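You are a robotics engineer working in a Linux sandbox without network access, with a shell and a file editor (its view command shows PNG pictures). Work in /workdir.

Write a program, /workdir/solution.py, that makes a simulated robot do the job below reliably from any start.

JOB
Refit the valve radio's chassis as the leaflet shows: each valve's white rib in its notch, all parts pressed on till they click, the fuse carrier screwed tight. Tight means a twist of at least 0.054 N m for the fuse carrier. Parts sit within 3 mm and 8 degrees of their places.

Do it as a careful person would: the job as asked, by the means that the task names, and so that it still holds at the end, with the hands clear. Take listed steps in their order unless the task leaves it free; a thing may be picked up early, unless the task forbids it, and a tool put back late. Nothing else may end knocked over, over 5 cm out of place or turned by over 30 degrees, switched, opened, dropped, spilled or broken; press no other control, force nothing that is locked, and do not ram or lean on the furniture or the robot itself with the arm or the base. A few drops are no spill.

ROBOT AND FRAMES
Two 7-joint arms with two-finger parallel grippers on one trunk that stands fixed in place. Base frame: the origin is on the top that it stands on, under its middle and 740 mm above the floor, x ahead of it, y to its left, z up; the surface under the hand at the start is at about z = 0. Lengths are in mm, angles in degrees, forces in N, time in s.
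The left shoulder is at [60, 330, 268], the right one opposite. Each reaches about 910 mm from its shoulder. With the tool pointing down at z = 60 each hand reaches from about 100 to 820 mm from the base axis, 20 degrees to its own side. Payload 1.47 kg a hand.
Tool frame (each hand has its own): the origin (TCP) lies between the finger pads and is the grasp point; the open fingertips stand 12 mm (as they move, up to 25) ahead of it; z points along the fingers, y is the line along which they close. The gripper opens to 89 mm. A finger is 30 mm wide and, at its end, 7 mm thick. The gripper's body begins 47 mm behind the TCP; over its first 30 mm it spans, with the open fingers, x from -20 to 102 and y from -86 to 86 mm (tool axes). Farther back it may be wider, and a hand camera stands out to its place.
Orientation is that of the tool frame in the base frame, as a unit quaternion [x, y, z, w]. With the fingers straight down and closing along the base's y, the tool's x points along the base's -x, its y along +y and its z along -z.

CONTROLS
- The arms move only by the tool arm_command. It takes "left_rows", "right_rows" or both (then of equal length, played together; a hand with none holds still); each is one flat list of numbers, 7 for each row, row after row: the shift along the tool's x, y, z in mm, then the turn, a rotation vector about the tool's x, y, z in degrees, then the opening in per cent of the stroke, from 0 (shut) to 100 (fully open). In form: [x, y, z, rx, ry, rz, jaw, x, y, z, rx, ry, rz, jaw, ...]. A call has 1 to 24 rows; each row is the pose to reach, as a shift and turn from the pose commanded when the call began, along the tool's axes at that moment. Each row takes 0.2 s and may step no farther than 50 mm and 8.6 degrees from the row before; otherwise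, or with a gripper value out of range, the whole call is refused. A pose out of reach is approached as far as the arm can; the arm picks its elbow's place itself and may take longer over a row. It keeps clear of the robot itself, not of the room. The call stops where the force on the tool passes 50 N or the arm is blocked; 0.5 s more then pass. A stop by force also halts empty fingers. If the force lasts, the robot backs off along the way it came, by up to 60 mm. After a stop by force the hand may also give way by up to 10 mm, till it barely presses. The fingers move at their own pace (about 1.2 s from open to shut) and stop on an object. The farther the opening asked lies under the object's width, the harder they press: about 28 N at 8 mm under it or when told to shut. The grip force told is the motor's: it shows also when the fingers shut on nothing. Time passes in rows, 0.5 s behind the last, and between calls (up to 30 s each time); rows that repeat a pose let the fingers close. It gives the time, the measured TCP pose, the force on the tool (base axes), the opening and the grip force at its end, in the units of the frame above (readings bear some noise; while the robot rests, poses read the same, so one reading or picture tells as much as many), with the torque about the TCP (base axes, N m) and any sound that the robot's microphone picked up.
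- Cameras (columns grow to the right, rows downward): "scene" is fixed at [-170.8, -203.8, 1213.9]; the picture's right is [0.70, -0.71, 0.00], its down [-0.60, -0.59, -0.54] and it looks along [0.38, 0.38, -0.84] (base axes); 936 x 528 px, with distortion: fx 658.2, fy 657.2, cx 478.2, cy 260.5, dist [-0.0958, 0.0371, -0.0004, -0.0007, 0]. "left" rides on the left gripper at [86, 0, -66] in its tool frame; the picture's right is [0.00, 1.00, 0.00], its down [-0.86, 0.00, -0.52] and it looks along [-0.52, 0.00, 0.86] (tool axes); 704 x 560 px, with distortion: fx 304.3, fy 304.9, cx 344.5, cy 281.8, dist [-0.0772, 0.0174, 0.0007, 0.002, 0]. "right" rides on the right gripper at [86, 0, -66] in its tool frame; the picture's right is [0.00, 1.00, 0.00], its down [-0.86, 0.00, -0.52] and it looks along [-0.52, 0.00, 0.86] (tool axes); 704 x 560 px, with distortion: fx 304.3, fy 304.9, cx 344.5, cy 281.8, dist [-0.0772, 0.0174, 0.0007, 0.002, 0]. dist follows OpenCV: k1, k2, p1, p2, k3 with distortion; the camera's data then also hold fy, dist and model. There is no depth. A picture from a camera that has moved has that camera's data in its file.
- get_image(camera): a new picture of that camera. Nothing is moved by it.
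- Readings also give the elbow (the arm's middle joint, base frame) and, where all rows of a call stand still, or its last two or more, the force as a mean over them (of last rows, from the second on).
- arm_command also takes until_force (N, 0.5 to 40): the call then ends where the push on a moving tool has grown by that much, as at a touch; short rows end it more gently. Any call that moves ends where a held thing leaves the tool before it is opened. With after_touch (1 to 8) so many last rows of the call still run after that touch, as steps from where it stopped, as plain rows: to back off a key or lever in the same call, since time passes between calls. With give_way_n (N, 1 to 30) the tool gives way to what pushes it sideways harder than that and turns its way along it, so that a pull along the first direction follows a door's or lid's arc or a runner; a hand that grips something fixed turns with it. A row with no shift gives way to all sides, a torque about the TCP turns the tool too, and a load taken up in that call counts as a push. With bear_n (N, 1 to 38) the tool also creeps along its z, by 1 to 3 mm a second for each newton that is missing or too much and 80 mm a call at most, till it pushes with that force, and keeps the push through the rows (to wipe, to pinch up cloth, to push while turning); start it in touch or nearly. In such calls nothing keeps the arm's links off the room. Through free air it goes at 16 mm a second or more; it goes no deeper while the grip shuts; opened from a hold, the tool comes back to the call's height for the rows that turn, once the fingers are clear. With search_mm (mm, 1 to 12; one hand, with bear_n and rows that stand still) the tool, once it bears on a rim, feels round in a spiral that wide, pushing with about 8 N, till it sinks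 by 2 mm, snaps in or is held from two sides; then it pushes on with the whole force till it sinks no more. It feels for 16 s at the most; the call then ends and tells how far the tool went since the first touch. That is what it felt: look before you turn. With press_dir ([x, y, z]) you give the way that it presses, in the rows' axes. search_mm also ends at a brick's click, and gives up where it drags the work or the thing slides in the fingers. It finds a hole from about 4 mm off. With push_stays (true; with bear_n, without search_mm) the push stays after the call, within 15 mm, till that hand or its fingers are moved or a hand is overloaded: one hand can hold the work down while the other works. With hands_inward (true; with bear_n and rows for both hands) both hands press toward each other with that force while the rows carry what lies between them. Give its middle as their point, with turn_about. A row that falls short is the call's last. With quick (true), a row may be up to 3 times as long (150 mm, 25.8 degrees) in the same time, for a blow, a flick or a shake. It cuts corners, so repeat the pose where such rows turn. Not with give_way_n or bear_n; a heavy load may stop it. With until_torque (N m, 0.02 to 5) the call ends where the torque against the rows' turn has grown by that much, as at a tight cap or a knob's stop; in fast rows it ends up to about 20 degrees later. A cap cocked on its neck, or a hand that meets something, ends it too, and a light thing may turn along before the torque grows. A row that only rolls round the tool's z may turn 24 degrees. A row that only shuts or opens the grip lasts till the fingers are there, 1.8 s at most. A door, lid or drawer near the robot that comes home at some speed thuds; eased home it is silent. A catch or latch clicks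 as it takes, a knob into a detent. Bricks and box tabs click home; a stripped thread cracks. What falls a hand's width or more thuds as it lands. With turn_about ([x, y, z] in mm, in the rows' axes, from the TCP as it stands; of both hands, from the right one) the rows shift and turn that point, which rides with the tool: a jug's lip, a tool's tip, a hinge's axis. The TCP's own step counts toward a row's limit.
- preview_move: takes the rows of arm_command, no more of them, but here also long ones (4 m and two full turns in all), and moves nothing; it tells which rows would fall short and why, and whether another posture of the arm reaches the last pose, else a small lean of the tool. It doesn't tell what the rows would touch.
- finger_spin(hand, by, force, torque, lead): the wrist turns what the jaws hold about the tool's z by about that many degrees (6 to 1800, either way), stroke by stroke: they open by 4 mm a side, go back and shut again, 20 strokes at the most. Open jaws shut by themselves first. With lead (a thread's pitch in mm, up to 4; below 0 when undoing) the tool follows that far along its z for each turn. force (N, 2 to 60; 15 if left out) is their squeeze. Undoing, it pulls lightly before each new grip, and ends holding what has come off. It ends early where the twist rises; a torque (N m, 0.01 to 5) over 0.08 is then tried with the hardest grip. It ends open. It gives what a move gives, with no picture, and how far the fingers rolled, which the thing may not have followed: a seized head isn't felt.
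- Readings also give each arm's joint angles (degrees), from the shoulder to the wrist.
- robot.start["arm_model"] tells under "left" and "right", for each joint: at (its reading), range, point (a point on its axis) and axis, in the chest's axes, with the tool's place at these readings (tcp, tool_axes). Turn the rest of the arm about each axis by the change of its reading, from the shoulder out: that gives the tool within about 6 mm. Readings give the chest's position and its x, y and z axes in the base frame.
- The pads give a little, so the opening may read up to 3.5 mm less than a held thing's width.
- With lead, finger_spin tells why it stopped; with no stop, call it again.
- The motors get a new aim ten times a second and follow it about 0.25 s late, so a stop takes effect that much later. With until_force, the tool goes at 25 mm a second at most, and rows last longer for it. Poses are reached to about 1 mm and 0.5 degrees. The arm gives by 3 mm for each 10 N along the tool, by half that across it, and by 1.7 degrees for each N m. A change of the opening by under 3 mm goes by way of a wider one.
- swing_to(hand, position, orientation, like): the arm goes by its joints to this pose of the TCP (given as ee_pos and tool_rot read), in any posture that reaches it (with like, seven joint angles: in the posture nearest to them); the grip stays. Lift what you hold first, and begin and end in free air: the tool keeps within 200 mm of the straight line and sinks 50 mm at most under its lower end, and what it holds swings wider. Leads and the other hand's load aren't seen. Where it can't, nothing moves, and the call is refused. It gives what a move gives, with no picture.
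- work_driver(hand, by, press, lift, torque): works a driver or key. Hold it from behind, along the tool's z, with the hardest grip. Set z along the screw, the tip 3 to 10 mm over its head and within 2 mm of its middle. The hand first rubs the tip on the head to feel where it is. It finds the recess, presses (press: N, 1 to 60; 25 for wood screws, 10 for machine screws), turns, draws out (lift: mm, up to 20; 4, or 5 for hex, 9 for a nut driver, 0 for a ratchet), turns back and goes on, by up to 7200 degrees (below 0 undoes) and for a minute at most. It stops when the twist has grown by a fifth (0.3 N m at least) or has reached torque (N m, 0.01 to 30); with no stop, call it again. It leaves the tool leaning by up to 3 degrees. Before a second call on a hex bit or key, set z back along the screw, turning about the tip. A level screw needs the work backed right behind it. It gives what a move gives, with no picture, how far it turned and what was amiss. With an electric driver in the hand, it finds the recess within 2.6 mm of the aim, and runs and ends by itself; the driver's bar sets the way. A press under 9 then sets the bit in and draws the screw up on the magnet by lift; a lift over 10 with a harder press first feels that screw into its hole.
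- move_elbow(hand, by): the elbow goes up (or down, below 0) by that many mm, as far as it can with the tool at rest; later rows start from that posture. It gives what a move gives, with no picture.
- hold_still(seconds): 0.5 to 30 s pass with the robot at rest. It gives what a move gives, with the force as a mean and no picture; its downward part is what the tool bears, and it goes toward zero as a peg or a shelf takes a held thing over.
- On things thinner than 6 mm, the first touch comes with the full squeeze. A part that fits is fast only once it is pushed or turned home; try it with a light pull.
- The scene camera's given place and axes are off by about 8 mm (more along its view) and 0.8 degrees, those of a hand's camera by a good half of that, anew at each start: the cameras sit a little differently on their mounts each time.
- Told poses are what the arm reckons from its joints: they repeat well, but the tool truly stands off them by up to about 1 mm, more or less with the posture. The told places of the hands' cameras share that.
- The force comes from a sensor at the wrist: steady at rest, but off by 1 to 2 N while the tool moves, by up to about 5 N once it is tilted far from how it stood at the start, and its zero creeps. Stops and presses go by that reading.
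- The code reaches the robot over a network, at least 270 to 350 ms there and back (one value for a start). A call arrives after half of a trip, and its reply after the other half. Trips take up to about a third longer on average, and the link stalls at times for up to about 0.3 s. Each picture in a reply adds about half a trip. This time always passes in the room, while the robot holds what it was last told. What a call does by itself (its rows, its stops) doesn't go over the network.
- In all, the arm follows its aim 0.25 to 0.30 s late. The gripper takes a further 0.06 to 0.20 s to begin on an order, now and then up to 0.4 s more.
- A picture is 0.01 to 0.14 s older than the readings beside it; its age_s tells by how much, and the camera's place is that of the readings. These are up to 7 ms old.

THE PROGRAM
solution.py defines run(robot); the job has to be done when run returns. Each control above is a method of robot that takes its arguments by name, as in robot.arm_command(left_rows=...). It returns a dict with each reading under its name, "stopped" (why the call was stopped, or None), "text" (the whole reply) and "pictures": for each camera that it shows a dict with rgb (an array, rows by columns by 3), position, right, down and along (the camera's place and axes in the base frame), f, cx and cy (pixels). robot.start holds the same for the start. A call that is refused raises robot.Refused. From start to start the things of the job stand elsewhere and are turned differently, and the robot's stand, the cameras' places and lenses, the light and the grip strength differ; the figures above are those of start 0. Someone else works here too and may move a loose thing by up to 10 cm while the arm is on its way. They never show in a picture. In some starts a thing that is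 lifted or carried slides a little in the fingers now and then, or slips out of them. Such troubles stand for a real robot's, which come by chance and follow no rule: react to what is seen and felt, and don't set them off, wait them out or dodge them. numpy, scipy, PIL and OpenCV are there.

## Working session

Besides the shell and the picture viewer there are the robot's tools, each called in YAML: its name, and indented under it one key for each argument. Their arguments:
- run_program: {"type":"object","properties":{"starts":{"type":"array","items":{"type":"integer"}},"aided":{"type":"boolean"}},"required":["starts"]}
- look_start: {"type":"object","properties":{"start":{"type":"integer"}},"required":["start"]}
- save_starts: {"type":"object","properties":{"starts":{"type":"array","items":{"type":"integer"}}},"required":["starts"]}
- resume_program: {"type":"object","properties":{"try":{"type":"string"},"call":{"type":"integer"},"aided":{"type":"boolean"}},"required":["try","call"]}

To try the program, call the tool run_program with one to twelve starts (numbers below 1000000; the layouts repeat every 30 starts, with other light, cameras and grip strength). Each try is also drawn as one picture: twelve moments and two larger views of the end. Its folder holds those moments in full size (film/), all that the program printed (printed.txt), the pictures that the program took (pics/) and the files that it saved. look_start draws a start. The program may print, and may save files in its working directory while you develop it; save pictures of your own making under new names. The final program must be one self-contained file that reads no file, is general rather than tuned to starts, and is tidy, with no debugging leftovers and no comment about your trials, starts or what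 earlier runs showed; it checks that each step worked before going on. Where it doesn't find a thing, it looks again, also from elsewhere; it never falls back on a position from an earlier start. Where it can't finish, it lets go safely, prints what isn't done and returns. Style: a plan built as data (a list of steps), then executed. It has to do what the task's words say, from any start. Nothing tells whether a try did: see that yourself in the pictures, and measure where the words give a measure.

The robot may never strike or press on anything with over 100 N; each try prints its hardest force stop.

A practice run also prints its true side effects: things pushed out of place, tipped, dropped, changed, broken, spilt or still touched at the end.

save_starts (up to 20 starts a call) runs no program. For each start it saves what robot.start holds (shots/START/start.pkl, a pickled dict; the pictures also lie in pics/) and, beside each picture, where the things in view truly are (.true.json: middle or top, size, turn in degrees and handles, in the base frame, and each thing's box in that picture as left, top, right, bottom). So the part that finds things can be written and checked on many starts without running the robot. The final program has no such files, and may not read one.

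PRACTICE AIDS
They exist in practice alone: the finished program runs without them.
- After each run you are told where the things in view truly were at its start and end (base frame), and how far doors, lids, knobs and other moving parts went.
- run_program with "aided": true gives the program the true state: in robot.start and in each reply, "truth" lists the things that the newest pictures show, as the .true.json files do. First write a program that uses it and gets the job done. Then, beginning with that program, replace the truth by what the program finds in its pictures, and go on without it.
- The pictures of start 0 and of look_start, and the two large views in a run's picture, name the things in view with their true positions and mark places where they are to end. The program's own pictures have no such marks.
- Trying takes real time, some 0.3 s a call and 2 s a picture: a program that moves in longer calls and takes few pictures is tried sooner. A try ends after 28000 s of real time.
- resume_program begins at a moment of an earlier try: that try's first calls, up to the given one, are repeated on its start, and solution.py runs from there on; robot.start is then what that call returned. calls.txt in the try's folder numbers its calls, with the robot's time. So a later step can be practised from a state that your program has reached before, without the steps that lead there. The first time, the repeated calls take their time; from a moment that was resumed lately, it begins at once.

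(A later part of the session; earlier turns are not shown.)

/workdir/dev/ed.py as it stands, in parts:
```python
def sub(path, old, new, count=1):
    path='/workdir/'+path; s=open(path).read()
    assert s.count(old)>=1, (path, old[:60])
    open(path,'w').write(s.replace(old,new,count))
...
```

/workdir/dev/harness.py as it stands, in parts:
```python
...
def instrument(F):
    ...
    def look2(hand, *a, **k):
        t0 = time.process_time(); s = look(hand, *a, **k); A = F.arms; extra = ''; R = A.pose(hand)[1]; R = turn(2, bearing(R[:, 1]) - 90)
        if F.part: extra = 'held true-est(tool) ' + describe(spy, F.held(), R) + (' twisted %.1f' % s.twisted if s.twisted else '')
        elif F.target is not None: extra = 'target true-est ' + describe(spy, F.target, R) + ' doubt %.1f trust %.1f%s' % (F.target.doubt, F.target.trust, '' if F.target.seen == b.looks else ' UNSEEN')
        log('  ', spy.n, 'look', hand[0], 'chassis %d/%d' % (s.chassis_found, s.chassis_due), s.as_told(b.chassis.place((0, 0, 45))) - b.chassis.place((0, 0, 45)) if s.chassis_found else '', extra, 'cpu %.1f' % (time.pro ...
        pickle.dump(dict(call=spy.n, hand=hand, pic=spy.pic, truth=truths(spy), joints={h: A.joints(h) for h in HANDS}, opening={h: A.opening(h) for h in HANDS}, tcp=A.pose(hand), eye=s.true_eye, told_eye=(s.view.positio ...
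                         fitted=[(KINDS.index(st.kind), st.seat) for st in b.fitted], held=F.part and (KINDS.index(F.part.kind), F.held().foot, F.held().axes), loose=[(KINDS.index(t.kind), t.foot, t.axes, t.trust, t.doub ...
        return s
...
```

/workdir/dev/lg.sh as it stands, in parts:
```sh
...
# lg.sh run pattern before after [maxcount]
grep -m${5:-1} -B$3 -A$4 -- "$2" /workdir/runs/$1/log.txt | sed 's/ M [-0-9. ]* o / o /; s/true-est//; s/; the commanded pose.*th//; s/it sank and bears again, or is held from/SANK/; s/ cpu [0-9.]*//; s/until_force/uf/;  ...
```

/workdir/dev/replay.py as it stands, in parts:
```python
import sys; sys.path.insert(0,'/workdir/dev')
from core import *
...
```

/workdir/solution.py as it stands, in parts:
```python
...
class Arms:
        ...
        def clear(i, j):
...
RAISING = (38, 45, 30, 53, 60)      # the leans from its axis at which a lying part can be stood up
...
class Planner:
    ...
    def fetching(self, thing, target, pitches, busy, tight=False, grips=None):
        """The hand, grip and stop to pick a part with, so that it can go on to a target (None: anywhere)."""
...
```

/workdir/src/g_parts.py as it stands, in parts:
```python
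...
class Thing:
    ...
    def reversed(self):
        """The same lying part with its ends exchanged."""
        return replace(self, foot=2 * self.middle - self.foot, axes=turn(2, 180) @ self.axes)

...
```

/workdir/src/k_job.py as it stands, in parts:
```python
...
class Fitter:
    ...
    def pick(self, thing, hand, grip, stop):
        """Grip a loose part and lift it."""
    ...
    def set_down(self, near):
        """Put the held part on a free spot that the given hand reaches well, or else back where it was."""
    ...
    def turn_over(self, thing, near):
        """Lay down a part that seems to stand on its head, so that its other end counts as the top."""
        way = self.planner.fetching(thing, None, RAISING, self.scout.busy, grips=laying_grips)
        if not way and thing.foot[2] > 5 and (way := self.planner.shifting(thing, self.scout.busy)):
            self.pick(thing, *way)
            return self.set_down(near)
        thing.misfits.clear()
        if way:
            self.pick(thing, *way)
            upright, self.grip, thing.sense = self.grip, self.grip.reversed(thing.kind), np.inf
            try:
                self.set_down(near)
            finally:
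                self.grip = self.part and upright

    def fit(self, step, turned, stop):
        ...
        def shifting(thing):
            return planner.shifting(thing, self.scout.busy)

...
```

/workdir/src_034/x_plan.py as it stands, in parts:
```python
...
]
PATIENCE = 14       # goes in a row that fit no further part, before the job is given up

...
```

```bash
cd /workdir; cat src/i_plan.py; cat src/h_bench.py
```

```text
# ---------------------------------------------------------------- choosing grips and postures

FINGER_ROOM = 5.0
PITCHES = (0, 15, 30, 45)
RAISING = (38, 45, 30, 53, 60)      # the leans from its axis at which a lying part can be stood up
Stop = namedtuple("Stop", "cost joints lift")


class Grip(namedtuple("Grip", "position axes width")):
    """The tool in a part's frame, and the part's width between the pads; one grip or an array of them."""

    def tool(self, thing):
        return thing.foot + self.position @ thing.axes.T, thing.axes @ self.axes

    def part(self, kind, position, axes):
        own = axes @ self.axes.T
        return Thing(kind, position - own @ self.position, own)

    def single(self, index):
        return Grip(self.position[index], self.axes[index], self.width)

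    def reversed(self, kind):
        """The same grip, with the part's ends exchanged."""
        return Grip(turn(0, 180) @ self.position + kind.height * UP, turn(0, 180) @ self.axes, self.width)

    def turned(self, yaws):
        """The same grip at other places round the part's axis."""
        return Grip(turn(2, yaws) @ self.position, turn(2, yaws) @ self.axes, self.width)


def like_turns(kind):
    """The turns about its axis that leave a part the same."""
    return np.arange(0, 360, 360 / (kind.symmetry or 24))


def pad_contact(kind, grip):
    """For each grip, how many millimetres of the part's widest stretch lie between the pads."""
    x, _, z = np.moveaxis((np.outer(kind.waist(), UP) - grip.position[:, None]) @ grip.axes, -1, 0)
    return ((abs(x) < 14.5) & (z > -12) & (z < fingertip(grip.width) - 1)).sum(-1)


def can_stand(grip):
    """Whether the gripper stays off the table when the part is stood on it."""
    heights = carry_balls(hand_balls(grip.width), grip.position, grip.axes) @ (0, 0, 1, -1)
    return (heights[..., :len(BODY_BALLS)].min(-1) > 7) & (heights.min(-1) > 2.5) & (grip.axes[..., 2, 2] < -0.4)


def standing_grips(thing, pitch, tight):
    """Arrays of grips that lean by this much from a part's axis; for a tight spot also high and off-centre ones."""
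    kind = thing.kind
    sides = [(np.arange(0, 360, 15), kind.radius)]
    if kind.breadth:
        sides = [((90, 270), kind.radius), ((0, 180), kind.breadth)]
    floors = {kind.floor, max(kind.floor, kind.waist()[-1] - 12)} if tight else {kind.floor}
    for (yaws, half), lean in itertools.product(sides, {pitch, -pitch}):
        yaw, floor, shift = np.array(list(itertools.product(yaws, floors, (0, -8, 8) if tight else (0,))), float).T
        axes = tool_axes(yaw, lean)
        height = floor + 10.3 * math.cos(math.radians(pitch)) + 15 * math.sin(math.radians(pitch))
        grip = Grip(np.outer(height, UP) + shift[:, None] * turn(2, yaw)[..., 0] - 14 * axes[..., 2], axes, 2 * half)
        sound = (pad_contact(kind, grip) > 6) & can_stand(grip)
        if sound.any():
            yield grip.single(sound)


def lying_grips(thing, pitch, tight):
    """The grips across a lying part that lean by this much from its axis; the plumb ones can only move it."""
    kind, width = thing.kind, 2 * (thing.kind.breadth or thing.kind.radius)
    heights = np.arange(kind.waist()[0], kind.waist()[-1] + 5, 4)
    height, side, rise = np.array(list(itertools.product(heights, (1, -1), (0, 4, 8) if tight else (0,)))).T
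    axes = tool_axes(bearing(thing.axes[:, 2]) + 90 - 90 * side, side * (90 - pitch))
    positions = thing.foot + np.outer(height, thing.axes[:, 2]) - (fingertip(width) - 11) * axes[..., 2]
    tips = carry_balls(hand_balls(width)[len(BODY_BALLS):], positions, axes) @ (0, 0, 1, -1)
    positions[:, 2] += rise + np.maximum(thing.middle[2] - kind.radius + 3 - tips.min(-1), 0)
    grip = Grip((positions - thing.foot) @ thing.axes, thing.axes.T @ axes, width)
    contact = pad_contact(kind, grip) * (can_stand(grip) | (pitch > 70))
    sound = contact > (5 if tight else max(5, 0.7 * contact.max()))
    if sound.any():
        yield grip.single(sound)


def laying_grips(thing, pitch, tight):
    """The grips on a standing part with which it can be laid down."""
    laid = lying(thing.kind, thing.kind.radius * UP, 0)
    for grip in lying_grips(laid, pitch, tight):
        room = tool_gap(carry_balls(squeezed(grip.width), *grip.tool(laid)), [level_prism(0)])
        if room.max() > 1.5:
            yield grip.single(room.argmax()).turned(like_turns(thing.kind))


def squeezed(width):
    """Balls that cover the gripper while it closes on this width and opens again."""
    return np.r_[hand_balls(width + 2 * FINGER_ROOM), hand_balls(width)[len(BODY_BALLS):]]


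class Planner:
    """Finds how a hand can get to a part and to the part's place, while the other hand is parked."""

    def __init__(self, arms, bench):
        self.arms, self.bench = arms, bench

    def parkings(self, hand):
        """Clear postures with the hand high up, those farthest from the other arm first."""
        joints = np.array([(q1, q2, 0, q4, 0, 180 - q2 - q4, self.arms.joints(hand)[6].clip(-100, 100))
                           for q1 in range(-75, 31, 15) for q2, q4 in ((-20, 110), (-30, 125))], float)
        spare = self.arms.gaps(hand, joints, self.bench.airspace(), hand_balls(FULL_OPENING), self.arms.balls(OTHER[hand])[:8])
        return joints[spare[:, 0] > min(30, spare[:, 0].max() - 1)]

    def parked(self, hand):
        return self.arms.balls(hand, self.parkings(hand)[0])

    def clearance(self, grip, thing, ways):
        """The gripper's least room on its way out from a part in these directions; none if the part would catch."""
        obstacles, steps = self.bench.obstacles(but=thing), np.array([0, 12, 25, 45, 70, 100])
        obstacles = [each for each in obstacles if prism_gaps(np.r_[thing.middle, 0], [each]) < 300]
        shifts = np.pad(steps[:, None] * ways[..., None, :], ((0, 0), (0, 0), (0, 1)))[:, :, None]
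        balls = carry_balls(squeezed(grip.width), *grip.tool(thing))
        room = tool_gap(balls, obstacles)
        free = room > 0
        room[free] = tool_gap(balls[free, None] + shifts[free], obstacles).min(-1)
        part = prism_gaps(thing.balls() + shifts, obstacles).min(-1)
        return np.where(part.min(-1) >= np.minimum(part[:, 0] - 0.5, 1), room, -1)

    def stops(self, hand, grip, thing, tight=False):
        """For each grip on a part there: the cost, the posture in the free air above it, and the way up to that."""
        (positions, axes), gripper, others = grip.tool(thing), squeezed(grip.width), self.parked(OTHER[hand])
        costs, joints, lifts = np.full(len(axes), np.inf), np.zeros((len(axes), 7)), np.zeros((len(axes), 3))
        ways = np.array([UP + slant * np.cross(axes[:, :, 1], UP) for slant in ((0, 0.6, -0.6) if tight else (0,))])
        rooms = np.array([self.clearance(grip, thing, way).clip(None, 8) for way in ways])
        outward = np.min([off_shoulder(each, positions + 100 * ways) for each in HANDS], 0).clip(None, 160) / 40
        best = (rooms + outward * (rooms > 1.5)).argmax(0), np.arange(len(axes))
        room, ways = rooms[best], ways[best]
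        free = np.argsort(-room - outward[best] * (room > 1.5), kind="stable")[:min((room > 1.5).sum(), 48)]
        if len(free):
            balls = carry_balls(gripper, positions[free], axes[free])
            balls = np.concatenate([balls, np.tile(thing.balls(), (len(free), 1, 1))], 1)
            rises = np.arange(12, 200, 12.0)[:, None, None] * ways[free]
            high = tool_gap(balls + np.pad(rises, ((0, 0), (0, 0), (0, 1)))[:, :, None], self.bench.skyline()) > 24
            lifts[free] = rises[np.where(high.any(0), high.argmax(0), -1), np.arange(len(free))]
            joints[free], costs[free] = self.arms.settle(
                hand, positions[free] + lifts[free], axes[free], self.bench.airspace(), gripper, others,
                room=2, ranks=range(0, 60, 4) if tight else (0, 3, 7, 12, 20))
            free = free[np.isfinite(costs[free])]
        if len(free):
            way = glide(hand, joints[free], -lifts[free], 3)
            spare = self.arms.gaps(hand, np.nan_to_num(way), self.bench.obstacles(but=thing), gripper, others).min(1)
            good = np.isfinite(way).all((1, 2)) & (spare >= ((1, 6, 6) if tight else (1, 20, 35))).all(-1)
            strain = (abs(way[:, -1] - joints[free]).max(-1) / 4 + np.maximum(posture_cost(way[:, -1]) - 30, 0)
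                      + np.maximum((1, 20, 35) - spare, 0) @ (0, 8, 4))
            costs[free] += np.where(good, strain + 4 * (8 - room[free]), np.inf)
        return Stop(costs, joints, lifts)

    def fetching(self, thing, target, pitches, busy, tight=False, grips=None):
        """The hand, grip and stop to pick a part with, so that it can go on to a target (None: anywhere)."""
        best, grips = (np.inf, None), grips or (standing_grips if thing.standing else lying_grips)
        for pitch, hand in itertools.product(pitches, sorted(HANDS, key=lambda hand: hand != busy)):
            extra = 1.5 * abs(pitch - pitches[0]) + 20 * (hand != busy)
            reach = max(length(each.middle - SHOULDER[hand]) for each in (thing, target or thing))
            for grip in grips(thing, pitch, tight) if extra + 20 < best[0] and reach < 900 else ():
                stops = self.stops(hand, grip, thing, tight)
                costs = stops.cost + extra + self.dislike(hand, grip, thing)
                if target and costs.min() < best[0]:
                    costs = costs + self.onward(hand, grip, target, np.isfinite(costs))
                index = costs.argmin()
                if costs[index] < best[0]:
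                    best = costs[index], (hand, grip.single(index), Stop(*(each[index] for each in stops)))
        return best[1]

    def shifting(self, thing, busy):
        """Any way to pick a part up, in order to put it elsewhere."""
        choices = ((PITCHES, False), ((0, 8, 15, 23, 30, 38, 45, 60), True))
        if not thing.standing:
            choices = ((RAISING, False), ((90, 75, 105), False), (RAISING, True), ((90, 75, 105, 120), True))
        return next(filter(None, (self.fetching(thing, None, pitches, busy, tight) for pitches, tight in choices)), None)

    def hindrances(self, place, reach, spared, possible):
        """The loose parts round a place without which something would be possible."""
        loose = self.bench.loose
        near = sorted((other for other in loose if other is not spared and other.kind is not BLOCK
                       and length(other.middle - place) < reach), key=lambda other: length(other.middle - place))

        def frees(group):
            self.bench.loose = [other for other in loose if other not in group]
            freed = possible()
            self.bench.loose = loose
            return freed

        groups = [[other] for other in near[:4]] + [near[:count] for count in range(2, len(near) + 1)]
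        return next(filter(frees, groups))[::-1] if near and frees(near) else []

    @staticmethod
    def dislike(hand, grip, thing):
        """The cost of grips like those that have failed, and of those that hide a rib from the camera."""
        costs = np.zeros(len(grip.axes))
        for failed_hand, failed_axes in thing.failed:
            alike = np.einsum("nij,ij->n", grip.tool(thing)[1], failed_axes) > 2.75
            costs += alike * (80 if failed_hand == hand else 40)
        eyes = grip.position + grip.axes @ CAMERA
        blind = (abs(bearing(eyes)) > 35) | (eyes[:, 0] < 0.25 * eyes[:, 2])
        return costs + (thing.kind.keyed and thing.standing) * (70 * blind + 0.4 * abs(bearing(eyes)).clip(0, 50))

    def onward(self, hand, grip, target, wanted):
        """For each wanted grip the cost of putting the part on the target, in the best of its like turns."""
        costs, wanted = np.full(len(wanted), np.inf), np.flatnonzero(wanted)
        if target.kind.keyed:
            costs[wanted] = self.stops(hand, grip.single(wanted), target).cost
        else:
            costs[wanted] = self.stops(hand, grip.single(wanted[0]).turned(like_turns(target.kind)), target).cost.min()
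        return costs

    def putting(self, hand, grip, target, yaws):
        """The target in the best of these turns, and the stop above it; None where there is no way."""
        stops = self.stops(hand, grip.turned(yaws), target)
        index = stops.cost.argmin()
        if not np.isfinite(stops.cost[index]):
            return None
        return Thing(target.kind, target.foot, target.axes @ turn(2, yaws[index])), Stop(*(each[index] for each in stops))

    def resting(self, hand, grip, kind, spot):
        """How to stand a held part on a spot or, where its grip forbids that, to lay it so that it can be stood up.

        A valve is best stood with its rib toward the robot; one whose rib was not seen is so turned round.
        """
        if can_stand(grip):
            target = Thing(kind, spot, np.eye(3))
            return (kind.keyed and self.putting(hand, grip, target, np.arange(120, 241, 15))
                    or self.putting(hand, grip, target, np.arange(0, 360, 15)))
        for heading in bearing(SHOULDER[hand] - spot) + np.array([90, -90, 45, -45, 0, 135, -135, 180]):
            target = lying(kind, spot + kind.radius * UP, heading)
            if self.fetching(target, None, RAISING[:3], hand) and (way := self.putting(hand, grip, target, like_turns(kind))):
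                return way
        return None

    def spots(self, hand, near):
        """Free spots on the table that a hand can reach, the roomiest and handiest first."""
        bench = self.bench
        cells = bench.cells * (1, 1, 0)
        room = np.minimum(prism_gaps(np.c_[cells + UP, 0 * bench.covered], bench.obstacles()),
                          prism_gaps(np.c_[cells + 100 * UP, 0 * bench.covered], bench.room()) - 60)
        reach = np.array([length((cells - SHOULDER[each])[:, :2]) for each in (hand, near)])
        usable = (bench.on_table(cells, 90) & (cells[:, 1] > bench.leaflet[1] - 390) & (bench.covered > 0.5)
                  & (room > 42) & ((reach > 170) & (reach < 760)).all(0))
        worth = np.minimum(room, 110) - 0.4 * np.maximum(abs(reach - 430) - 140, 0).sum(0) - 0.05 * bench.off_chassis(cells)
        chosen = []
        for cell in cells[usable][np.argsort(-worth[usable])]:
            if all(length(cell - other) > 50 for other in chosen):
                chosen.append(cell)
        return chosen


# ---------------------------------------------------------------- what the pictures have shown of the table

# What stands up from the bare chassis: middle, radius and top.
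STUBS = [*(((u, v), 17, 55) for u, v in ((-135, 75), (-72, 75), (-135, 12), (-15, 12), (105, 12))),
         *(((u, 75), 15.5, 57) for u in (-12, 45)), *(((u, 12), 13, 84) for u in (-75, 45)),
         *(((u, -62), 4, 63) for u in (-148, -103, -58)), *(((u, -80), 4, 60) for u in (5, 69, 133)),
         ((109, 76), 14, 90), ((146, 76), 9, 95)]
CAMERA = np.array([86.4, 0, -66.3])
TALLEST = max(kind.height for kind in KINDS)


def level_prism(top):
    return prism((0, 0), (3000, 3000), 0, top)


class Bench:
    """The walls, the leaflet, the chassis and the parts, as far as they have been seen."""

    def __init__(self, arms):
        self.arms, self.layers, self.chassis = arms, unpack_network(), Chassis()
        self.edges = np.array([660, max((arms.balls("left") @ (0, 1, 0, 1)).max() + 20, SHOULDER["left"][1] + 170)])
        self.edge_found = False
        self.leaflet = None
        self.loose, self.fitted = [], []
        self.upset = None       # the kind whose turn it is, if one of its parts has fallen or is hard to find
        self.looks = 0
        self.cells = level_grid((-30, -630), (720, 1100), 30, 20).reshape(-1, 3)
        self.covered = np.zeros(len(self.cells))

    def walls(self, margin=0):
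        """The walls behind the table's far and left edges."""
        back, left = self.edges + 15 - margin
        return [prism((back + 1000, 0), (1000, 3000), 0, 3000), prism((0, left + 1000), (3000, 1000), 0, 3000)]

    def room(self):
        """The robot's stand, the walls, the leaflet, and the other kit to its right."""
        prisms = MAST + ARM_FEET + self.walls()
        if self.leaflet is None:
            return prisms + [prism((1430, 0), (1000, 3000), 0, 275), level_prism(150)]
        (x, y, yaw), (run, _, top) = self.leaflet, LEAFLET_RISE
        return prisms + [prism(turn(2, yaw) @ (102, 0, 0) + (x, y, 0), (110, LEAFLET_HALF + 3), yaw, top, lean=run / top),
                         prism((x + 100, y - 1250), (150, 550), 0, 300), prism((400, y - 1200), (400, 550), 0, 150)]

    def built(self):
        """The chassis with all that stands on it."""
        place, yaw = self.chassis.place, self.chassis.yaw
        return ([prism(place((0, 0, 0)), PLATE_HALF, yaw, PLATE_TOP),
                 prism(place((*TRANSFORMER[0], 0)), TRANSFORMER[1], yaw, 82)]
                + [prism(place((*middle, 0)), (0, 0), 0, top, radius) for middle, radius, top in STUBS]
                + [self.seated(step).prism() for step in self.fitted])

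    def screens(self):
        """The large things that may hide a part."""
        return MAST + (self.built()[:2] if self.leaflet else [])

    def obstacles(self, but=None):
        """What a gripper has to keep clear of when it goes down, beside the table itself."""
        return self.room() + self.built() + [thing.prism() for thing in self.loose if thing is not but]

    def airspace(self):
        """What a swing has to keep clear of, wherever the loose parts may be by now."""
        if self.leaflet is None:
            return self.room()
        return self.room() + self.skyline()

    def skyline(self):
        standing = self.built() + [thing.prism() for thing in self.loose]
        return [each for each in standing if each.top > TALLEST + 1] + [level_prism(TALLEST)]

    def seated(self, step):
        """A step's part as it is to sit."""
        return Thing(step.kind, self.chassis.place(step.seat), turn(2, self.chassis.yaw - 90 * step.kind.keyed))

    def off_chassis(self, points):
        """How far points lie outside the chassis' outline."""
        local = (points - self.chassis.place((0, 0, 0))) @ turn(2, self.chassis.yaw)
        return (abs(local[..., :2]) - PLATE_HALF).max(-1)

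    def on_table(self, points, margin=0):
        """Which points lie on the stretch of the table that belongs to the job."""
        return ((points[..., :2] < self.edges - margin) & (points[..., :2] > (margin - 50, self.leaflet[1] - 570))).all(-1)

    def bears(self, kind, spot, level, slack=0):
        """Whether a part can rest at this spot and height: on the free table or, once astray, on the chassis."""
        if level:
            astray = kind is self.upset or any(self.off_chassis(thing.middle) < 5 for thing in self.stock(kind))
            return astray and self.off_chassis(spot) < 5 + slack
        taken = MAST + ARM_FEET + self.built()[:1]
        return self.on_table(spot, -30) and prism_gaps(np.r_[spot[:2], 3, 0], taken) > -slack

    def view(self, camera, pictures=None):
        picture = (pictures or self.arms.robot.get_image(camera=camera)["pictures"])[camera]
        if camera in HANDS:
            position, axes = self.arms.pose(camera)
            picture = {**picture, "position": position + axes @ CAMERA}
        robot = np.concatenate([self.arms.balls(hand, laden=False) for hand in HANDS])
        return View(camera, picture, robot, self.chassis.mount(camera))

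    def locate(self, views):
        """Find the chassis, and the leaflet behind it, in some pictures; tells whether both were there."""
        score, x, y, yaw = match_chassis(views)
        if score < 0.25:
            return False
        self.chassis.guess(x, y, yaw)
        if not sum(self.chassis.fit(view, self.built())[1] for view in views if view.camera in HANDS):
            return False
        for view in views:
            view.correct(self.chassis.mount(view.camera))
        self.cells[:, 2] = 20 + PLATE_TOP * (self.off_chassis(self.cells) < 0)
        if self.leaflet is None:
            score, *leaflet = find_leaflet(views, y)
            self.leaflet = leaflet if score > 0.12 else None
        return self.leaflet is not None

    def measure_edges(self, views):
        x, y, _ = self.leaflet
        back = table_edge(views, 0, (y + 250, y + 500), x)[0]
        left, self.edge_found = table_edge(views, 1, (50, 480), y + 300)
        self.edges = np.array([max(back, x + LEAFLET_RISE[0] + 30), left if self.edge_found else max(left, self.edges[1])])

    def look(self, hand, held=None):
        """Take a picture with a hand's camera and learn from it; the held part's pixels are left out."""
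        view, seated = self.view(hand), [self.seated(step) for step in self.fitted]
        sighting = Sighting(view, self.layers, self.screens(), self.loose + seated + [held] * bool(held))
        if held:
            sighting.hold(held)
        sighting.chassis_due, sighting.chassis_found = self.chassis.fit(view, self.built())
        sighting.true_eye = view.position, view.axes
        view.correct(self.chassis.mount(hand))
        for thing in seated:
            sighting.claim(thing)
        for thing in self.stock(self.upset):
            if thing.trust > 1.5:
                sighting.relabel(cv2.dilate(sighting.silhouette(thing), np.ones((3, 3))) > 0, thing.kind)
        if self.upset and not held:
            sighting.seek(self.upset, self.bears)
        self.looks += 1
        self.absorb(sighting, seated)
        self.covered = np.maximum(self.covered, self.clarity(view.position, view.axes, self.cells, self.arms.balls(hand)))
        return sighting

    def clarity(self, eye, axes, points, own):
        """In how many pixels a millimetre of level ground at these points shows to a hand's camera."""
        offsets = points - eye
        local, distance = offsets @ axes, length(offsets)
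        clarity = (abs(local[:, :2]) < local[:, 2:] * (1.05, 0.85)).all(-1) * 304 * -offsets[:, 2] / distance ** 2
        shown = np.flatnonzero(clarity > 0.2)
        balls = np.concatenate([own, *(self.arms.balls(hand)[:8] for hand in HANDS)])
        along = unit(offsets[shown]) @ (balls[:, :3] - eye).T
        near = (along > balls[:, 3]) & (along < distance[shown, None])
        blocked = (near & (length(balls[:, :3] - eye) ** 2 - along ** 2 < (balls[:, 3] + 5) ** 2)).any(-1)
        clarity[shown[blocked | hidden(eye, points[shown], self.screens())]] = 0
        return clarity * (clarity > 0.2)

    def absorb(self, sighting, seated):
        """Weigh the parts found in a picture against those known."""
        fresh = [thing for thing in sighting.things(self.bears, self.upset) if not any(map(thing.overlaps, seated))]
        for known in self.loose:
            known.doubt = min(known.doubt + 0.2, max(known.doubt, 3))
            same = [thing for thing in fresh if thing.kind is known.kind and thing.standing == known.standing
                    and length(thing.middle - known.middle) < min(10 + 2 * (thing.doubt + known.doubt), 28)]
            if same:
                fresh.remove(same[0])
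                known.merge(same[0])
                known.seen = self.looks
                continue
            plain, shown = sighting.support(known)
            if plain > 0.6 and shown < 0.2:
                known.trust -= 2 * plain * sighting.weight(known)
        for thing in fresh:
            thing.seen = self.looks
            for known in self.loose:
                if known.trust > 0 and known.overlaps(thing):
                    known.trust, thing.trust = known.trust - max(thing.trust, 0), thing.trust - known.trust
        self.loose = [thing for thing in self.loose + fresh if thing.trust > 0]
        for thing in self.loose:
            if thing.kind.keyed and thing.standing:
                thing.axes = turn(2, rib_bearing(thing.stripes) or 0)

    def stock(self, kind):
        """The loose parts of a kind, the surest first."""
        return sorted((thing for thing in self.loose if thing.kind is kind), key=lambda thing: -thing.trust)

    def loosen(self, balls):
        """Count the snapped part that these balls touch as loose again, standing in its place."""
        gaps = {step: prism_gaps(balls, [self.seated(step).prism()]).min() for step in self.fitted if step.kind is not FUSE}
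        if gaps and min(gaps.values()) < 6:
            step = min(gaps, key=gaps.get)
            thing = self.seated(step)
            thing.trust = 4
            thing.stripes = np.array([abs(wrap(np.arange(0, 360, 2) - bearing(thing.axes[:, 0]))) < 7, np.ones(180)])
            self.fitted.remove(step)
            self.loose.append(thing)
```

```bash
cd /workdir; grep -n -E "^==|trouble|LAID|GIVEN|target" runs/035_start366/log.txt | sed 's/ M [-0-9. ]* o / o /; s/true-est//;s/  */ /g' | cut -c1-150 | head -120; cat src/j_scout.py
```

```text
83:== pick green coil left [520.3 406.6 0.0] pitch 38 cost 35 standing
93: 94 look l chassis 79/102 [-0.5 0.0 0.6] target [-1.5 0.3 0.0] tilt 0 doubt 0.8 trust 4.0 cpu 0.5
95: 96 look l chassis 0/8 target [-3.7 0.1 0.0] tilt 0 doubt 0.9 trust 4.0 cpu 0.3
99:== set down
120:LAID green coil [(array([480.5, 450.3, 10.5]), np.float64(-168.0))]
121:== pick square filter can left [ 103.6 -122.5 0.0] pitch 30 cost 45 standing
130: 128 look l chassis 155/171 [ 0.2 -0.7 -0.5] target [0.6 0.5 0.0] yaw -3.0 tilt 0 doubt 0.7 trust 4.0 cpu 0.6
132: 130 look l chassis 0/48 target [-0.7 -0.9 0.0] yaw -6.6 tilt 0 doubt 0.7 trust 4.0 cpu 0.5
136:== set down
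137:trouble: there is no free spot for the square filter can
138:== set down
152:== pick green coil left [460.4 444.2 10.5] pitch 60 cost 30 LYING
157: 151 look l chassis 135/139 [-0.2 -0.2 0.4] target [-1.8 -0.5 0.5] tilt 90 doubt 3.0 trust -0.7 UNSEEN cpu 0.9
158:trouble: the green coil is not seen where it was
159:== pick green coil left [485.8 453.7 0.0] pitch 0 cost 25 standing
162: 154 look l chassis 117/132 [-0.2 -0.3 0.0] target [ 2.4 0.9 -7.0] tilt 90 doubt 1.2 trust 2.3 cpu 0.8
164: 156 look l chassis 0/34 target [ 2.4 0.9 -7.0] tilt 90 doubt 1.4 trust 0.1 UNSEEN cpu 0.7
168:trouble: the fingers closed to 16.0 mm, not on the green coil
170:== pick green coil left [480.6 453.0 0.0] pitch 0 cost 18 standing
173: 163 look l chassis 97/104 [-0.3 -0.1 0.4] target [ 2.0 0.4 -7.0] tilt 90 doubt 1.6 trust -1.1 UNSEEN cpu 0.7
174:trouble: the green coil is not seen where it was
175:== pick green coil left [461.0 443.5 10.5] pitch 60 cost 30 LYING
179: 167 look l chassis 123/136 [-0.2 -0.2 0.2] target [-2.3 1.5 0.5] tilt 90 doubt 1.9 trust -0.6 UNSEEN cpu 0.7
180:trouble: the green coil is not seen where it was
181:== pick green coil left [481.6 452.8 0.0] pitch 0 cost 19 standing
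185: 171 look l chassis 116/131 [-0.1 -0.3 0.1] target [ 2.6 0.8 -7.0] tilt 90 doubt 1.3 trust 2.2 cpu 0.8
187: 173 look l chassis 0/35 target [12.3 2.1 -7.0] tilt 90 doubt 0.8 trust 4.0 cpu 0.8
191:trouble: the fingers closed to 16.7 mm, not on the green coil
193:== pick green coil left [489.5 459.0 0.0] pitch 15 cost 12 standing
196: 180 look l chassis 136/150 [-0.0 -0.1 0.3] target [10.6 6.0 -7.0] tilt 90 doubt 1.0 trust 2.9 UNSEEN cpu 0.7
197:trouble: the green coil is not seen where it was
198:== pick green coil left [489.5 459.0 0.0] pitch 15 cost 18 standing
201: 183 look l chassis 0/0 target [-10.5 6.1 -7.0] tilt 90 doubt 1.2 trust 0.5 UNSEEN cpu 0.5
202:trouble: the green coil is not seen where it was
203:== pick green coil left [489.5 459.0 0.0] pitch 15 cost 13 standing
206: 186 look l chassis 0/0 target [ 1.1 0.4 -7.0] tilt 90 doubt 1.4 trust 1.0 cpu 0.7
207:trouble: things round the green coil are not as they were
208:== pick green coil left [478.5 451.9 0.0] pitch 0 cost 18 standing
211: 189 look l chassis 0/0 target [ 1.1 -0.5 -7.0] tilt 90 doubt 1.6 trust -0.4 UNSEEN cpu 0.8
212:trouble: the green coil is not seen where it was
213:== pick green coil left [495.1 461.1 10.5] pitch 90 cost 34 LYING
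216: 192 look l chassis 137/145 [-0.2 -0.4 0.2] target [ 0.0 -0.4 0.5] tilt 90 doubt 1.4 trust -1.4 UNSEEN cpu 0.9
217:trouble: the green coil is not seen where it was
218:== pick green coil left [483.6 455.7 0.0] pitch 0 cost 25 standing
221: 195 look l chassis 116/133 [-0.2 -0.3 -0.1] target [ 5.8 -0.2 -7.0] tilt 90 doubt 1.2 trust 3.0 cpu 0.7
223: 197 look l chassis 0/32 target [ 5.8 -0.2 -7.0] tilt 90 doubt 1.4 trust 0.4 UNSEEN cpu 0.8
227:trouble: the green coil has slipped out of the fingers
237:== pick green coil left [476.2 454.3 0.0] pitch 0 cost 17 standing
240: 212 look l chassis 73/74 [ 0.2 -0.4 0.7] target [ 2.6 1.2 -7.0] tilt 90 doubt 2.6 trust -0.8 UNSEEN cpu 0.6
241:trouble: the green coil is not seen where it was
242:== pick green coil left [494.1 463.4 10.5] pitch 38 cost 89 LYING
245: 215 look l chassis 0/0 target [0.1 0.7 0.5] tilt 90 doubt 1.1 trust 2.0 cpu 0.4
247: 217 look l chassis 0/0 target [ 0.5 -0.4 0.5] tilt 90 doubt 0.7 trust 4.0 cpu 0.4
251:== set down
266:== pick green coil left [ 240.8 -210.1 0.0] pitch 15 cost 21 standing
277: 245 look l chassis 74/86 [ 0.3 -0.1 0.2] target [-1.8 -0.1 0.0] tilt 0 doubt 1.1 trust 4.0 cpu 0.8
279: 247 look l chassis 0/29 target [-3.2 -0.2 0.0] tilt 0 doubt 0.7 trust 4.0 cpu 1.2
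283:== fit green coil [277.2 197.8 45.0] tcp z 86.1
292: 259 look l chassis 121/131 [0.2 0.5 0.3] target [-0.6 -0.6 -0.0] tilt 0 doubt 0.0 trust 0.0 UNSEEN cpu 1.2
293:== pick square filter can right [ 157.5 -225.4 0.0] pitch 30 cost 19 standing
298: 264 look r chassis 0/5 target [-0.2 0.6 0.0] yaw 0.0 tilt 0 doubt 0.7 trust 4.0 cpu 0.4
300: 266 look r chassis 0/0 target [0.3 0.0 0.0] yaw -4.9 tilt 0 doubt 0.6 trust 4.0 cpu 0.4
304:== fit square filter can [351.3 124.8 45.0] tcp z 92.0
312: 277 look r chassis 182/242 [-0.1 -0.0 0.0] target [-0.2 0.7 -0.0] yaw 0.0 tilt 0 doubt 0.0 trust 0.0 UNSEEN cpu 0.5
313:== pick square filter can left [540.0 479.6 0.0] pitch 0 cost 13 standing
319: 283 look l chassis 0/2 target [ 0.2 -0.9 0.0] yaw -1.8 tilt 0 doubt 0.8 trust 4.0 cpu 0.4
321: 285 look l chassis 0/0 target [ 0.8 -1.2 0.0] yaw -2.1 tilt 0 doubt 0.5 trust 4.0 cpu 0.5
325:== fit square filter can [351.3 4.9 45.0] tcp z 87.3
333: 296 look l chassis 150/199 [0.1 0.2 0.8] target [ 0.1 -0.7 0.0] yaw 0.0 tilt 0 doubt 0.0 trust 0.0 UNSEEN cpu 0.6


# ---------------------------------------------------------------- looking round

class Scout:
    """Takes the hands' cameras to where they show what is still unknown."""

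    def __init__(self, arms, bench, planner):
        self.arms, self.bench, self.planner = arms, bench, planner
        self.random = np.random.default_rng(0)
        self.busy, self.searches = None, Counter()
        self.first_views = {camera: bench.view(camera, arms.reply["pictures"]) for camera in ("scene", *HANDS)}
        self.sights = {hand: arms.pose(hand)[1].T @ self.first_views[hand].axes for hand in HANDS}

    def park(self, hand):
        airspace = self.bench.airspace()
        if not any(self.arms.swing(hand, joints, airspace) for joints in self.planner.parkings(hand)[:4]):
            raise Trouble(f"the {hand} arm cannot get out of the way")

    def go(self, hand, joints, scatter=24):
        """Swing an arm into a posture, with the other one parked; tells whether there was a way."""
        if self.busy != hand:
            self.park(OTHER[hand])
            self.busy = hand
        return self.arms.swing(hand, joints, self.bench.airspace(), scatter)

    def visit(self, targets, worth, distances, hands=HANDS):
        """Bring a camera to the most rewarding of some poses that face the targets; returns its hand."""
        options, count = [], 70
        for hand in hands:
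            sight = self.sights[hand]
            axes = tool_axes(self.random.uniform(0, 360, count), self.random.choice((-30, -15, 0, 0, 15, 30), count))
            rays = axes @ sight @ unit(np.array([0, -0.25, 1]))
            eyes = self.random.choice(targets, count) - rays * self.random.uniform(*distances, (count, 1))
            positions = eyes - axes @ CAMERA
            joints, costs = self.arms.settle(hand, positions, axes, self.bench.airspace() + self.bench.walls(25),
                                             hand_balls(self.arms.opening(hand)), self.planner.parked(OTHER[hand]))
            ahead = positions[:, 0] > np.where(positions[:, 1] * SHOULDER[hand][1] < 0, 120, 60)
            for i in np.flatnonzero((costs < 130) & ahead & (off_shoulder(hand, positions) > 150)):
                gain = worth(hand, eyes[i], axes[i] @ sight, self.arms.balls(hand, joints[i]))
                options.append((gain / (80 + costs[i] + 30 * (hand != self.busy)), hand, joints[i]))
        for gain, hand, joints in sorted(options, key=lambda option: -option[0])[:5]:
            if gain > 0 and self.go(hand, joints, scatter=0):
                return hand
        return None

    def find_chassis(self, views):
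        """Look over the table from high up till the chassis and the leaflet are found."""
        bench, unseen = self.bench, np.ones(len(self.bench.cells), bool)

        def worth(_, eye, axes, own):
            return (bench.clarity(eye, axes, bench.cells[unseen], own) > 0.35).sum()

        for attempt in range(10):
            hand = self.visit(bench.cells[unseen], worth, (470, 600))
            if hand:
                views.append(bench.view(hand))
                unseen &= bench.clarity(*views[-1].told, bench.cells, self.arms.balls(hand)) < 0.35
            if attempt >= 2 and bench.locate(views):
                return
            unseen |= unseen.mean() < 0.2
        raise Trouble("the chassis or its leaflet is nowhere to be seen")

    def calibrate(self, hand):
        """Pictures of the chassis with the hand turned all ways, which tell how its camera sits."""
        points, yaws, views = self.bench.chassis.place(self.bench.chassis.points[::6]), [], []

        def worth(_, eye, axes, own):
            novelty = min([80, *abs(wrap(np.array(yaws) - bearing(axes[:, 0])))]) + 5
            return novelty * self.bench.clarity(eye, axes, points, own).clip(0, 1).sum()

        for _ in range(4):
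            if self.visit(points, worth, (250, 400), [hand]) or self.visit(points, worth, (400, 560), [hand]):
                views.append(self.bench.look(hand).view)
                yaws.append(bearing(views[-1].axes[:, 0]))
        return views

    def sweep(self, clarity, done=lambda: False, views=None):
        """Look at the table till all of it has been seen this clearly, or till the search is done."""
        bench = self.bench
        for _ in range(16):
            beyond = (0, 0 if bench.edge_found else 120, 0)
            wanted = (bench.on_table(bench.cells - beyond, 15) & (bench.covered < clarity)
                      & (prism_gaps(np.c_[bench.cells, 0 * bench.covered], bench.room()[:-2] + bench.screens()) > 10))
            cells = bench.cells[wanted]

            def worth(_, eye, axes, own):
                return (bench.clarity(eye, axes, cells, own) > clarity).sum() - 2

            hand = not done() and len(cells) and self.visit(cells, worth, (170 / clarity, 230 / clarity))
            if not hand:
                return
            view = bench.look(hand).view
            if views is not None:
                views.append(view)
                bench.measure_edges(views)

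    def survey(self):
        views = list(self.first_views.values())
        self.find_chassis(views)
        self.bench.measure_edges(views)
        for hand in sorted(HANDS, key=lambda hand: length(self.bench.chassis.place((0, 0, 0)) - SHOULDER[hand])):
            views += self.calibrate(hand)
        self.bench.measure_edges(views)
        self.sweep(0.58, views=views)

    def find(self, kind, count):
        """So many loose parts of a kind; where fewer are known, the table is searched anew, and closer."""
        bench = self.bench

        def enough():
            return len(bench.stock(kind)) >= count

        if bench.upset is not kind:
            bench.upset = kind if any(thing.sense for thing in bench.stock(kind)[:count]) else None
        for clarity in (0.58, 0.8, 1.0):
            if not enough() and self.searches[kind, clarity] < 3:
                bench.covered[:] = 0
                self.sweep(clarity, done=enough)
                if not enough():
                    self.searches[kind, clarity] += 1
                    bench.upset = kind
        return bench.stock(kind)[:count]

    def find_rib(self, valve):
        """Look at a standing valve from round about till its rib shows."""
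        outward = circle(1, 0, 36)
        for _ in range(7):
            if valve not in self.bench.loose or rib_bearing(valve.stripes) is not None:
                break
            points, others = valve.foot + 15 * outward + 4 * UP, self.bench.obstacles(but=valve)
            unseen = 0.02 + (valve.stripes[1, ::5] < 0.1) * (1 + 9 * (valve.stripes[0] > 0.5 * valve.stripes[1] + 1e-3)[::5])

            def worth(_, eye, axes, own):
                facing = (unit(eye - points) * outward).sum(-1) * 304 / length(eye - points)
                shown = (self.bench.clarity(eye, axes, points, own) > 0) & ~hidden(eye, points, others)
                return (unseen * shown * (facing > 0.5) * facing).sum()

            hand = self.visit([valve.foot + 25 * UP], worth, (200, 280))
            if hand:
                self.bench.look(hand)
```

```bash
cd /workdir; cp -r src src_035; python3 - <<'E'
import sys; sys.path.insert(0,'/workdir/dev')
from ed import *
sub('src/k_job.py','''        way = self.planner.fetching(thing, None, RAISING, self.scout.busy, grips=laying_grips)
        if not way and thing.foot[2] > 5 and (way := self.planner.shifting(thing, self.scout.busy)):
            self.pick(thing, *way)
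            return self.set_down(near)
        thing.misfits.clear()
        if way:
            self.pick(thing, *way)
            upright, self.grip, thing.sense = self.grip, self.grip.reversed(thing.kind), np.inf
            try:
                self.set_down(near)
            finally:
                self.grip = self.part and upright
''','''        if thing.foot[2] > 5 and (way := self.planner.shifting(thing, self.scout.busy)):
            self.pick(thing, *way)
            return self.set_down(near)
        if way := self.planner.fetching(thing, None, RAISING, self.scout.busy, grips=laying_grips):
            self.pick(thing, *way)
        thing.misfits.clear()
        if way:
            upright, self.grip, thing.sense = self.grip, self.grip.reversed(thing.kind), np.inf
            try:
                self.set_down(near)
            finally:
                self.grip = self.part and upright
''')
sub('src/x_plan.py','PATIENCE = 14 ','PATIENCE = 22 ')
E
grep -n "misfits" src/g_parts.py; dev/build.sh; cp solution.py keep/solution_036.py; python3 -m pyflakes solution.py 2>/dev/null; diff keep/solution_033.py solution.py | head -220; cd dev; time OMP_NUM_THREADS=1 timeout 100 python3 mock1.py 9 | tail -5
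```

```text
14:    misfits: list = field(default_factory=list)     # the steps in whose place it has not become fast
171764 solution.py
6a7
> import copy
327a329
>                 self.missed[hand].append(self.trail[hand][-1])
1079a1082,1101
>     def relabel(self, mask, kind):
>         """Give to one kind all that shows of any part within a mask."""
>         mask, label = mask & (self.labels > 0), KINDS.index(kind) + 1
>         self.labels, self.chances = np.where(mask, label, self.labels), self.chances.copy()
>         self.chances[mask, label] = 1 - self.chances[mask, 0]
> 
>     def seek(self, kind, bears):
>         """Give to a kind the blots that have its shape rather than that of their own: upturned, a part looks strange."""
>         def match(each, blot, whole):
>             trial = copy.copy(self)
>             trial.relabel(blot, each)
>             thing = trial.explain(each, blot, bears, True)
>             return self.snugness(thing, blot) if thing and trial.support(thing)[0] > whole else 0.0
> 
>         count, blots, sizes, _ = cv2.connectedComponentsWithStats(self.unclaimed.astype(np.uint8))
>         for blot in (blots == index for index in range(1, count) if sizes[index, cv2.CC_STAT_AREA] > 100):
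>             rival = KINDS[np.bincount(self.labels[blot]).argmax() - 1]
>             if rival is not kind and (snug := match(kind, blot, 0.85)) > 0.8 and snug > match(rival, blot, 0) + 0.08:
>                 self.relabel(blot, kind)
> 
1112c1134,1140
<     def things(self, bears):
---
>     def snugness(self, thing, patch):
>         """How closely a thing's silhouette matches a patch of pixels, 0 to 1."""
>         mask = self.silhouette(thing) > 0
>         ground = (self.labels == 0) & (self.view.robot_depth[::2, ::2] > length(thing.middle - self.view.position))
>         return (mask & patch).sum() / (patch.sum() + (mask & ground).sum())
> 
>     def things(self, bears, upset):
1123c1151
<                 thing = self.explain(kind, patch, bears)
---
>                 thing = self.explain(kind, patch, bears, kind is upset)
1131c1159,1160
<     def explain(self, kind, patch, bears):
---
>     def explain(self, kind, patch, bears, upset):
>         """The part that makes a patch, or None; of an upset kind, standing counts for little against a snug outline."""
1133c1162
<         pixels, best, chosen = np.c_[column, row] * 2 + 0.5, 0.5, None
---
>         pixels, fits = np.c_[column, row] * 2 + 0.5, {True: (0.5, None), False: (0.5, None)}
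1140c1169
<                 if guess.standing or best < 0.95:
---
>                 if guess.standing or upset or fits[True][0] < 0.95:
1143,1144c1172,1177
<                     if score > best and bears(kind, thing.middle, level):
<                         best, chosen = score, thing
---
>                     if score > fits[guess.standing][0] and bears(kind, thing.middle, level):
>                         fits[guess.standing] = score, thing
>         best, chosen = max(fits.values(), key=lambda fit: fit[0])
>         if upset and chosen and chosen.standing and fits[False][1]:
>             if self.snugness(fits[False][1], patch) > self.snugness(chosen, patch) + 0.06:
>                 best, chosen = fits[False]
1220c1253
<         self.lost = None        # the kind of part that is being searched for
---
>         self.upset = None       # the kind whose turn it is, if one of its parts has fallen or is hard to find
1281c1314
<             astray = kind is self.lost or any(self.off_chassis(thing.middle) < 5 for thing in self.stock(kind))
---
>             astray = kind is self.upset or any(self.off_chassis(thing.middle) < 5 for thing in self.stock(kind))
1326a1360,1364
>         for thing in self.stock(self.upset):
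>             if thing.trust > 1.5:
>                 sighting.relabel(cv2.dilate(sighting.silhouette(thing), np.ones((3, 3))) > 0, thing.kind)
>         if self.upset and not held:
>             sighting.seek(self.upset, self.bears)
1347c1385
<         fresh = [thing for thing in sighting.things(self.bears) if not any(map(thing.overlaps, seated))]
---
>         fresh = [thing for thing in sighting.things(self.bears, self.upset) if not any(map(thing.overlaps, seated))]
1512c1550
<         ways = [UP + slant * np.cross(axes[:, :, 1], UP) for slant in ((0, 0.6, -0.6) if tight else (0,))]
---
>         ways = np.array([UP + slant * np.cross(axes[:, :, 1], UP) for slant in ((0, 0.6, -0.6) if tight else (0,))])
1514,1515c1552,1555
<         room, ways = rooms.max(0), np.array(ways)[rooms.argmax(0), np.arange(len(axes))]
<         free = np.argsort(-room, kind="stable")[:min((room > 1.5).sum(), 48)]
---
>         outward = np.min([off_shoulder(each, positions + 100 * ways) for each in HANDS], 0).clip(None, 160) / 40
>         best = (rooms + outward * (rooms > 1.5)).argmax(0), np.arange(len(axes))
>         room, ways = rooms[best], ways[best]
>         free = np.argsort(-room - outward[best] * (room > 1.5), kind="stable")[:min((room > 1.5).sum(), 48)]
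1529,1530c1569,1571
<             good = np.isfinite(way).all((1, 2)) & (spare >= (1, 20, 35)).all(-1)
<             strain = abs(way[:, -1] - joints[free]).max(-1) / 4 + np.maximum(posture_cost(way[:, -1]) - 30, 0)
---
>             good = np.isfinite(way).all((1, 2)) & (spare >= ((1, 6, 6) if tight else (1, 20, 35))).all(-1)
>             strain = (abs(way[:, -1] - joints[free]).max(-1) / 4 + np.maximum(posture_cost(way[:, -1]) - 30, 0)
>                       + np.maximum((1, 20, 35) - spare, 0) @ (0, 8, 4))
1737a1779,1780
>         bench = self.bench
> 
1739c1782
<             return len(self.bench.stock(kind)) >= count
---
>             return len(bench.stock(kind)) >= count
1740a1784,1785
>         if bench.upset is not kind:
>             bench.upset = kind if any(thing.sense for thing in bench.stock(kind)[:count]) else None
1743c1788
<                 self.bench.lost, self.bench.covered[:] = kind, 0
---
>                 bench.covered[:] = 0
1745,1746c1790,1793
<                 self.searches[kind, clarity] += not enough()
<         return self.bench.stock(kind)[:count]
---
>                 if not enough():
>                     self.searches[kind, clarity] += 1
>                     bench.upset = kind
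>         return bench.stock(kind)[:count]
1782a1830
>         self.bad_spots = []
1810c1858
<             name = self.part.kind.name
---
>             self.bench.upset = self.part.kind
1812c1860
<             raise Trouble(f"the {name} has slipped out of the fingers")
---
>             raise Trouble(f"the {self.bench.upset.name} has slipped out of the fingers")
1897,1898c1945,1947
<             way = self.planner.resting(self.hand, self.grip, part.kind, spot)
<             if way is None or not self.scout.go(self.hand, way[1].joints):
---
>             fresh = all(length(spot - other) > 60 for other in self.bad_spots)
>             way = fresh and self.planner.resting(self.hand, self.grip, part.kind, spot)
>             if not way or not self.scout.go(self.hand, way[1].joints):
1902a1952
>                 self.bad_spots.append(spot)     # till the part has got down there
1903a1954
>                 self.bad_spots.pop()
1912,1913c1963
<         way = self.planner.fetching(thing, None, RAISING, self.scout.busy, grips=laying_grips)
<         if not way and thing.foot[2] > 5 and (way := self.planner.shifting(thing, self.scout.busy)):
---
>         if thing.foot[2] > 5 and (way := self.planner.shifting(thing, self.scout.busy)):
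1915a1966,1967
>         if way := self.planner.fetching(thing, None, RAISING, self.scout.busy, grips=laying_grips):
>             self.pick(thing, *way)
1918d1969
<             self.pick(thing, *way)
1943d1993
<         bench.lost = None
2027c2077
<                 if thing.sense and thing.standing and not kind.keyed:
---
>                 if kind is self.bench.upset and thing.standing and not kind.keyed:
2108c2158
< PATIENCE = 14       # goes in a row that fit no further part, before the job is given up
---
> PATIENCE = 22       # goes in a row that fit no further part, before the job is given up
9 20 cpu 12 sim 653 swings 72 l l l l l l l l l15 r r r l[-0] l[-0] l[-0] l15[-0] l[-0] r15 r15 r
real	0m12.541s
user	0m11.700s
sys	0m0.665s
```

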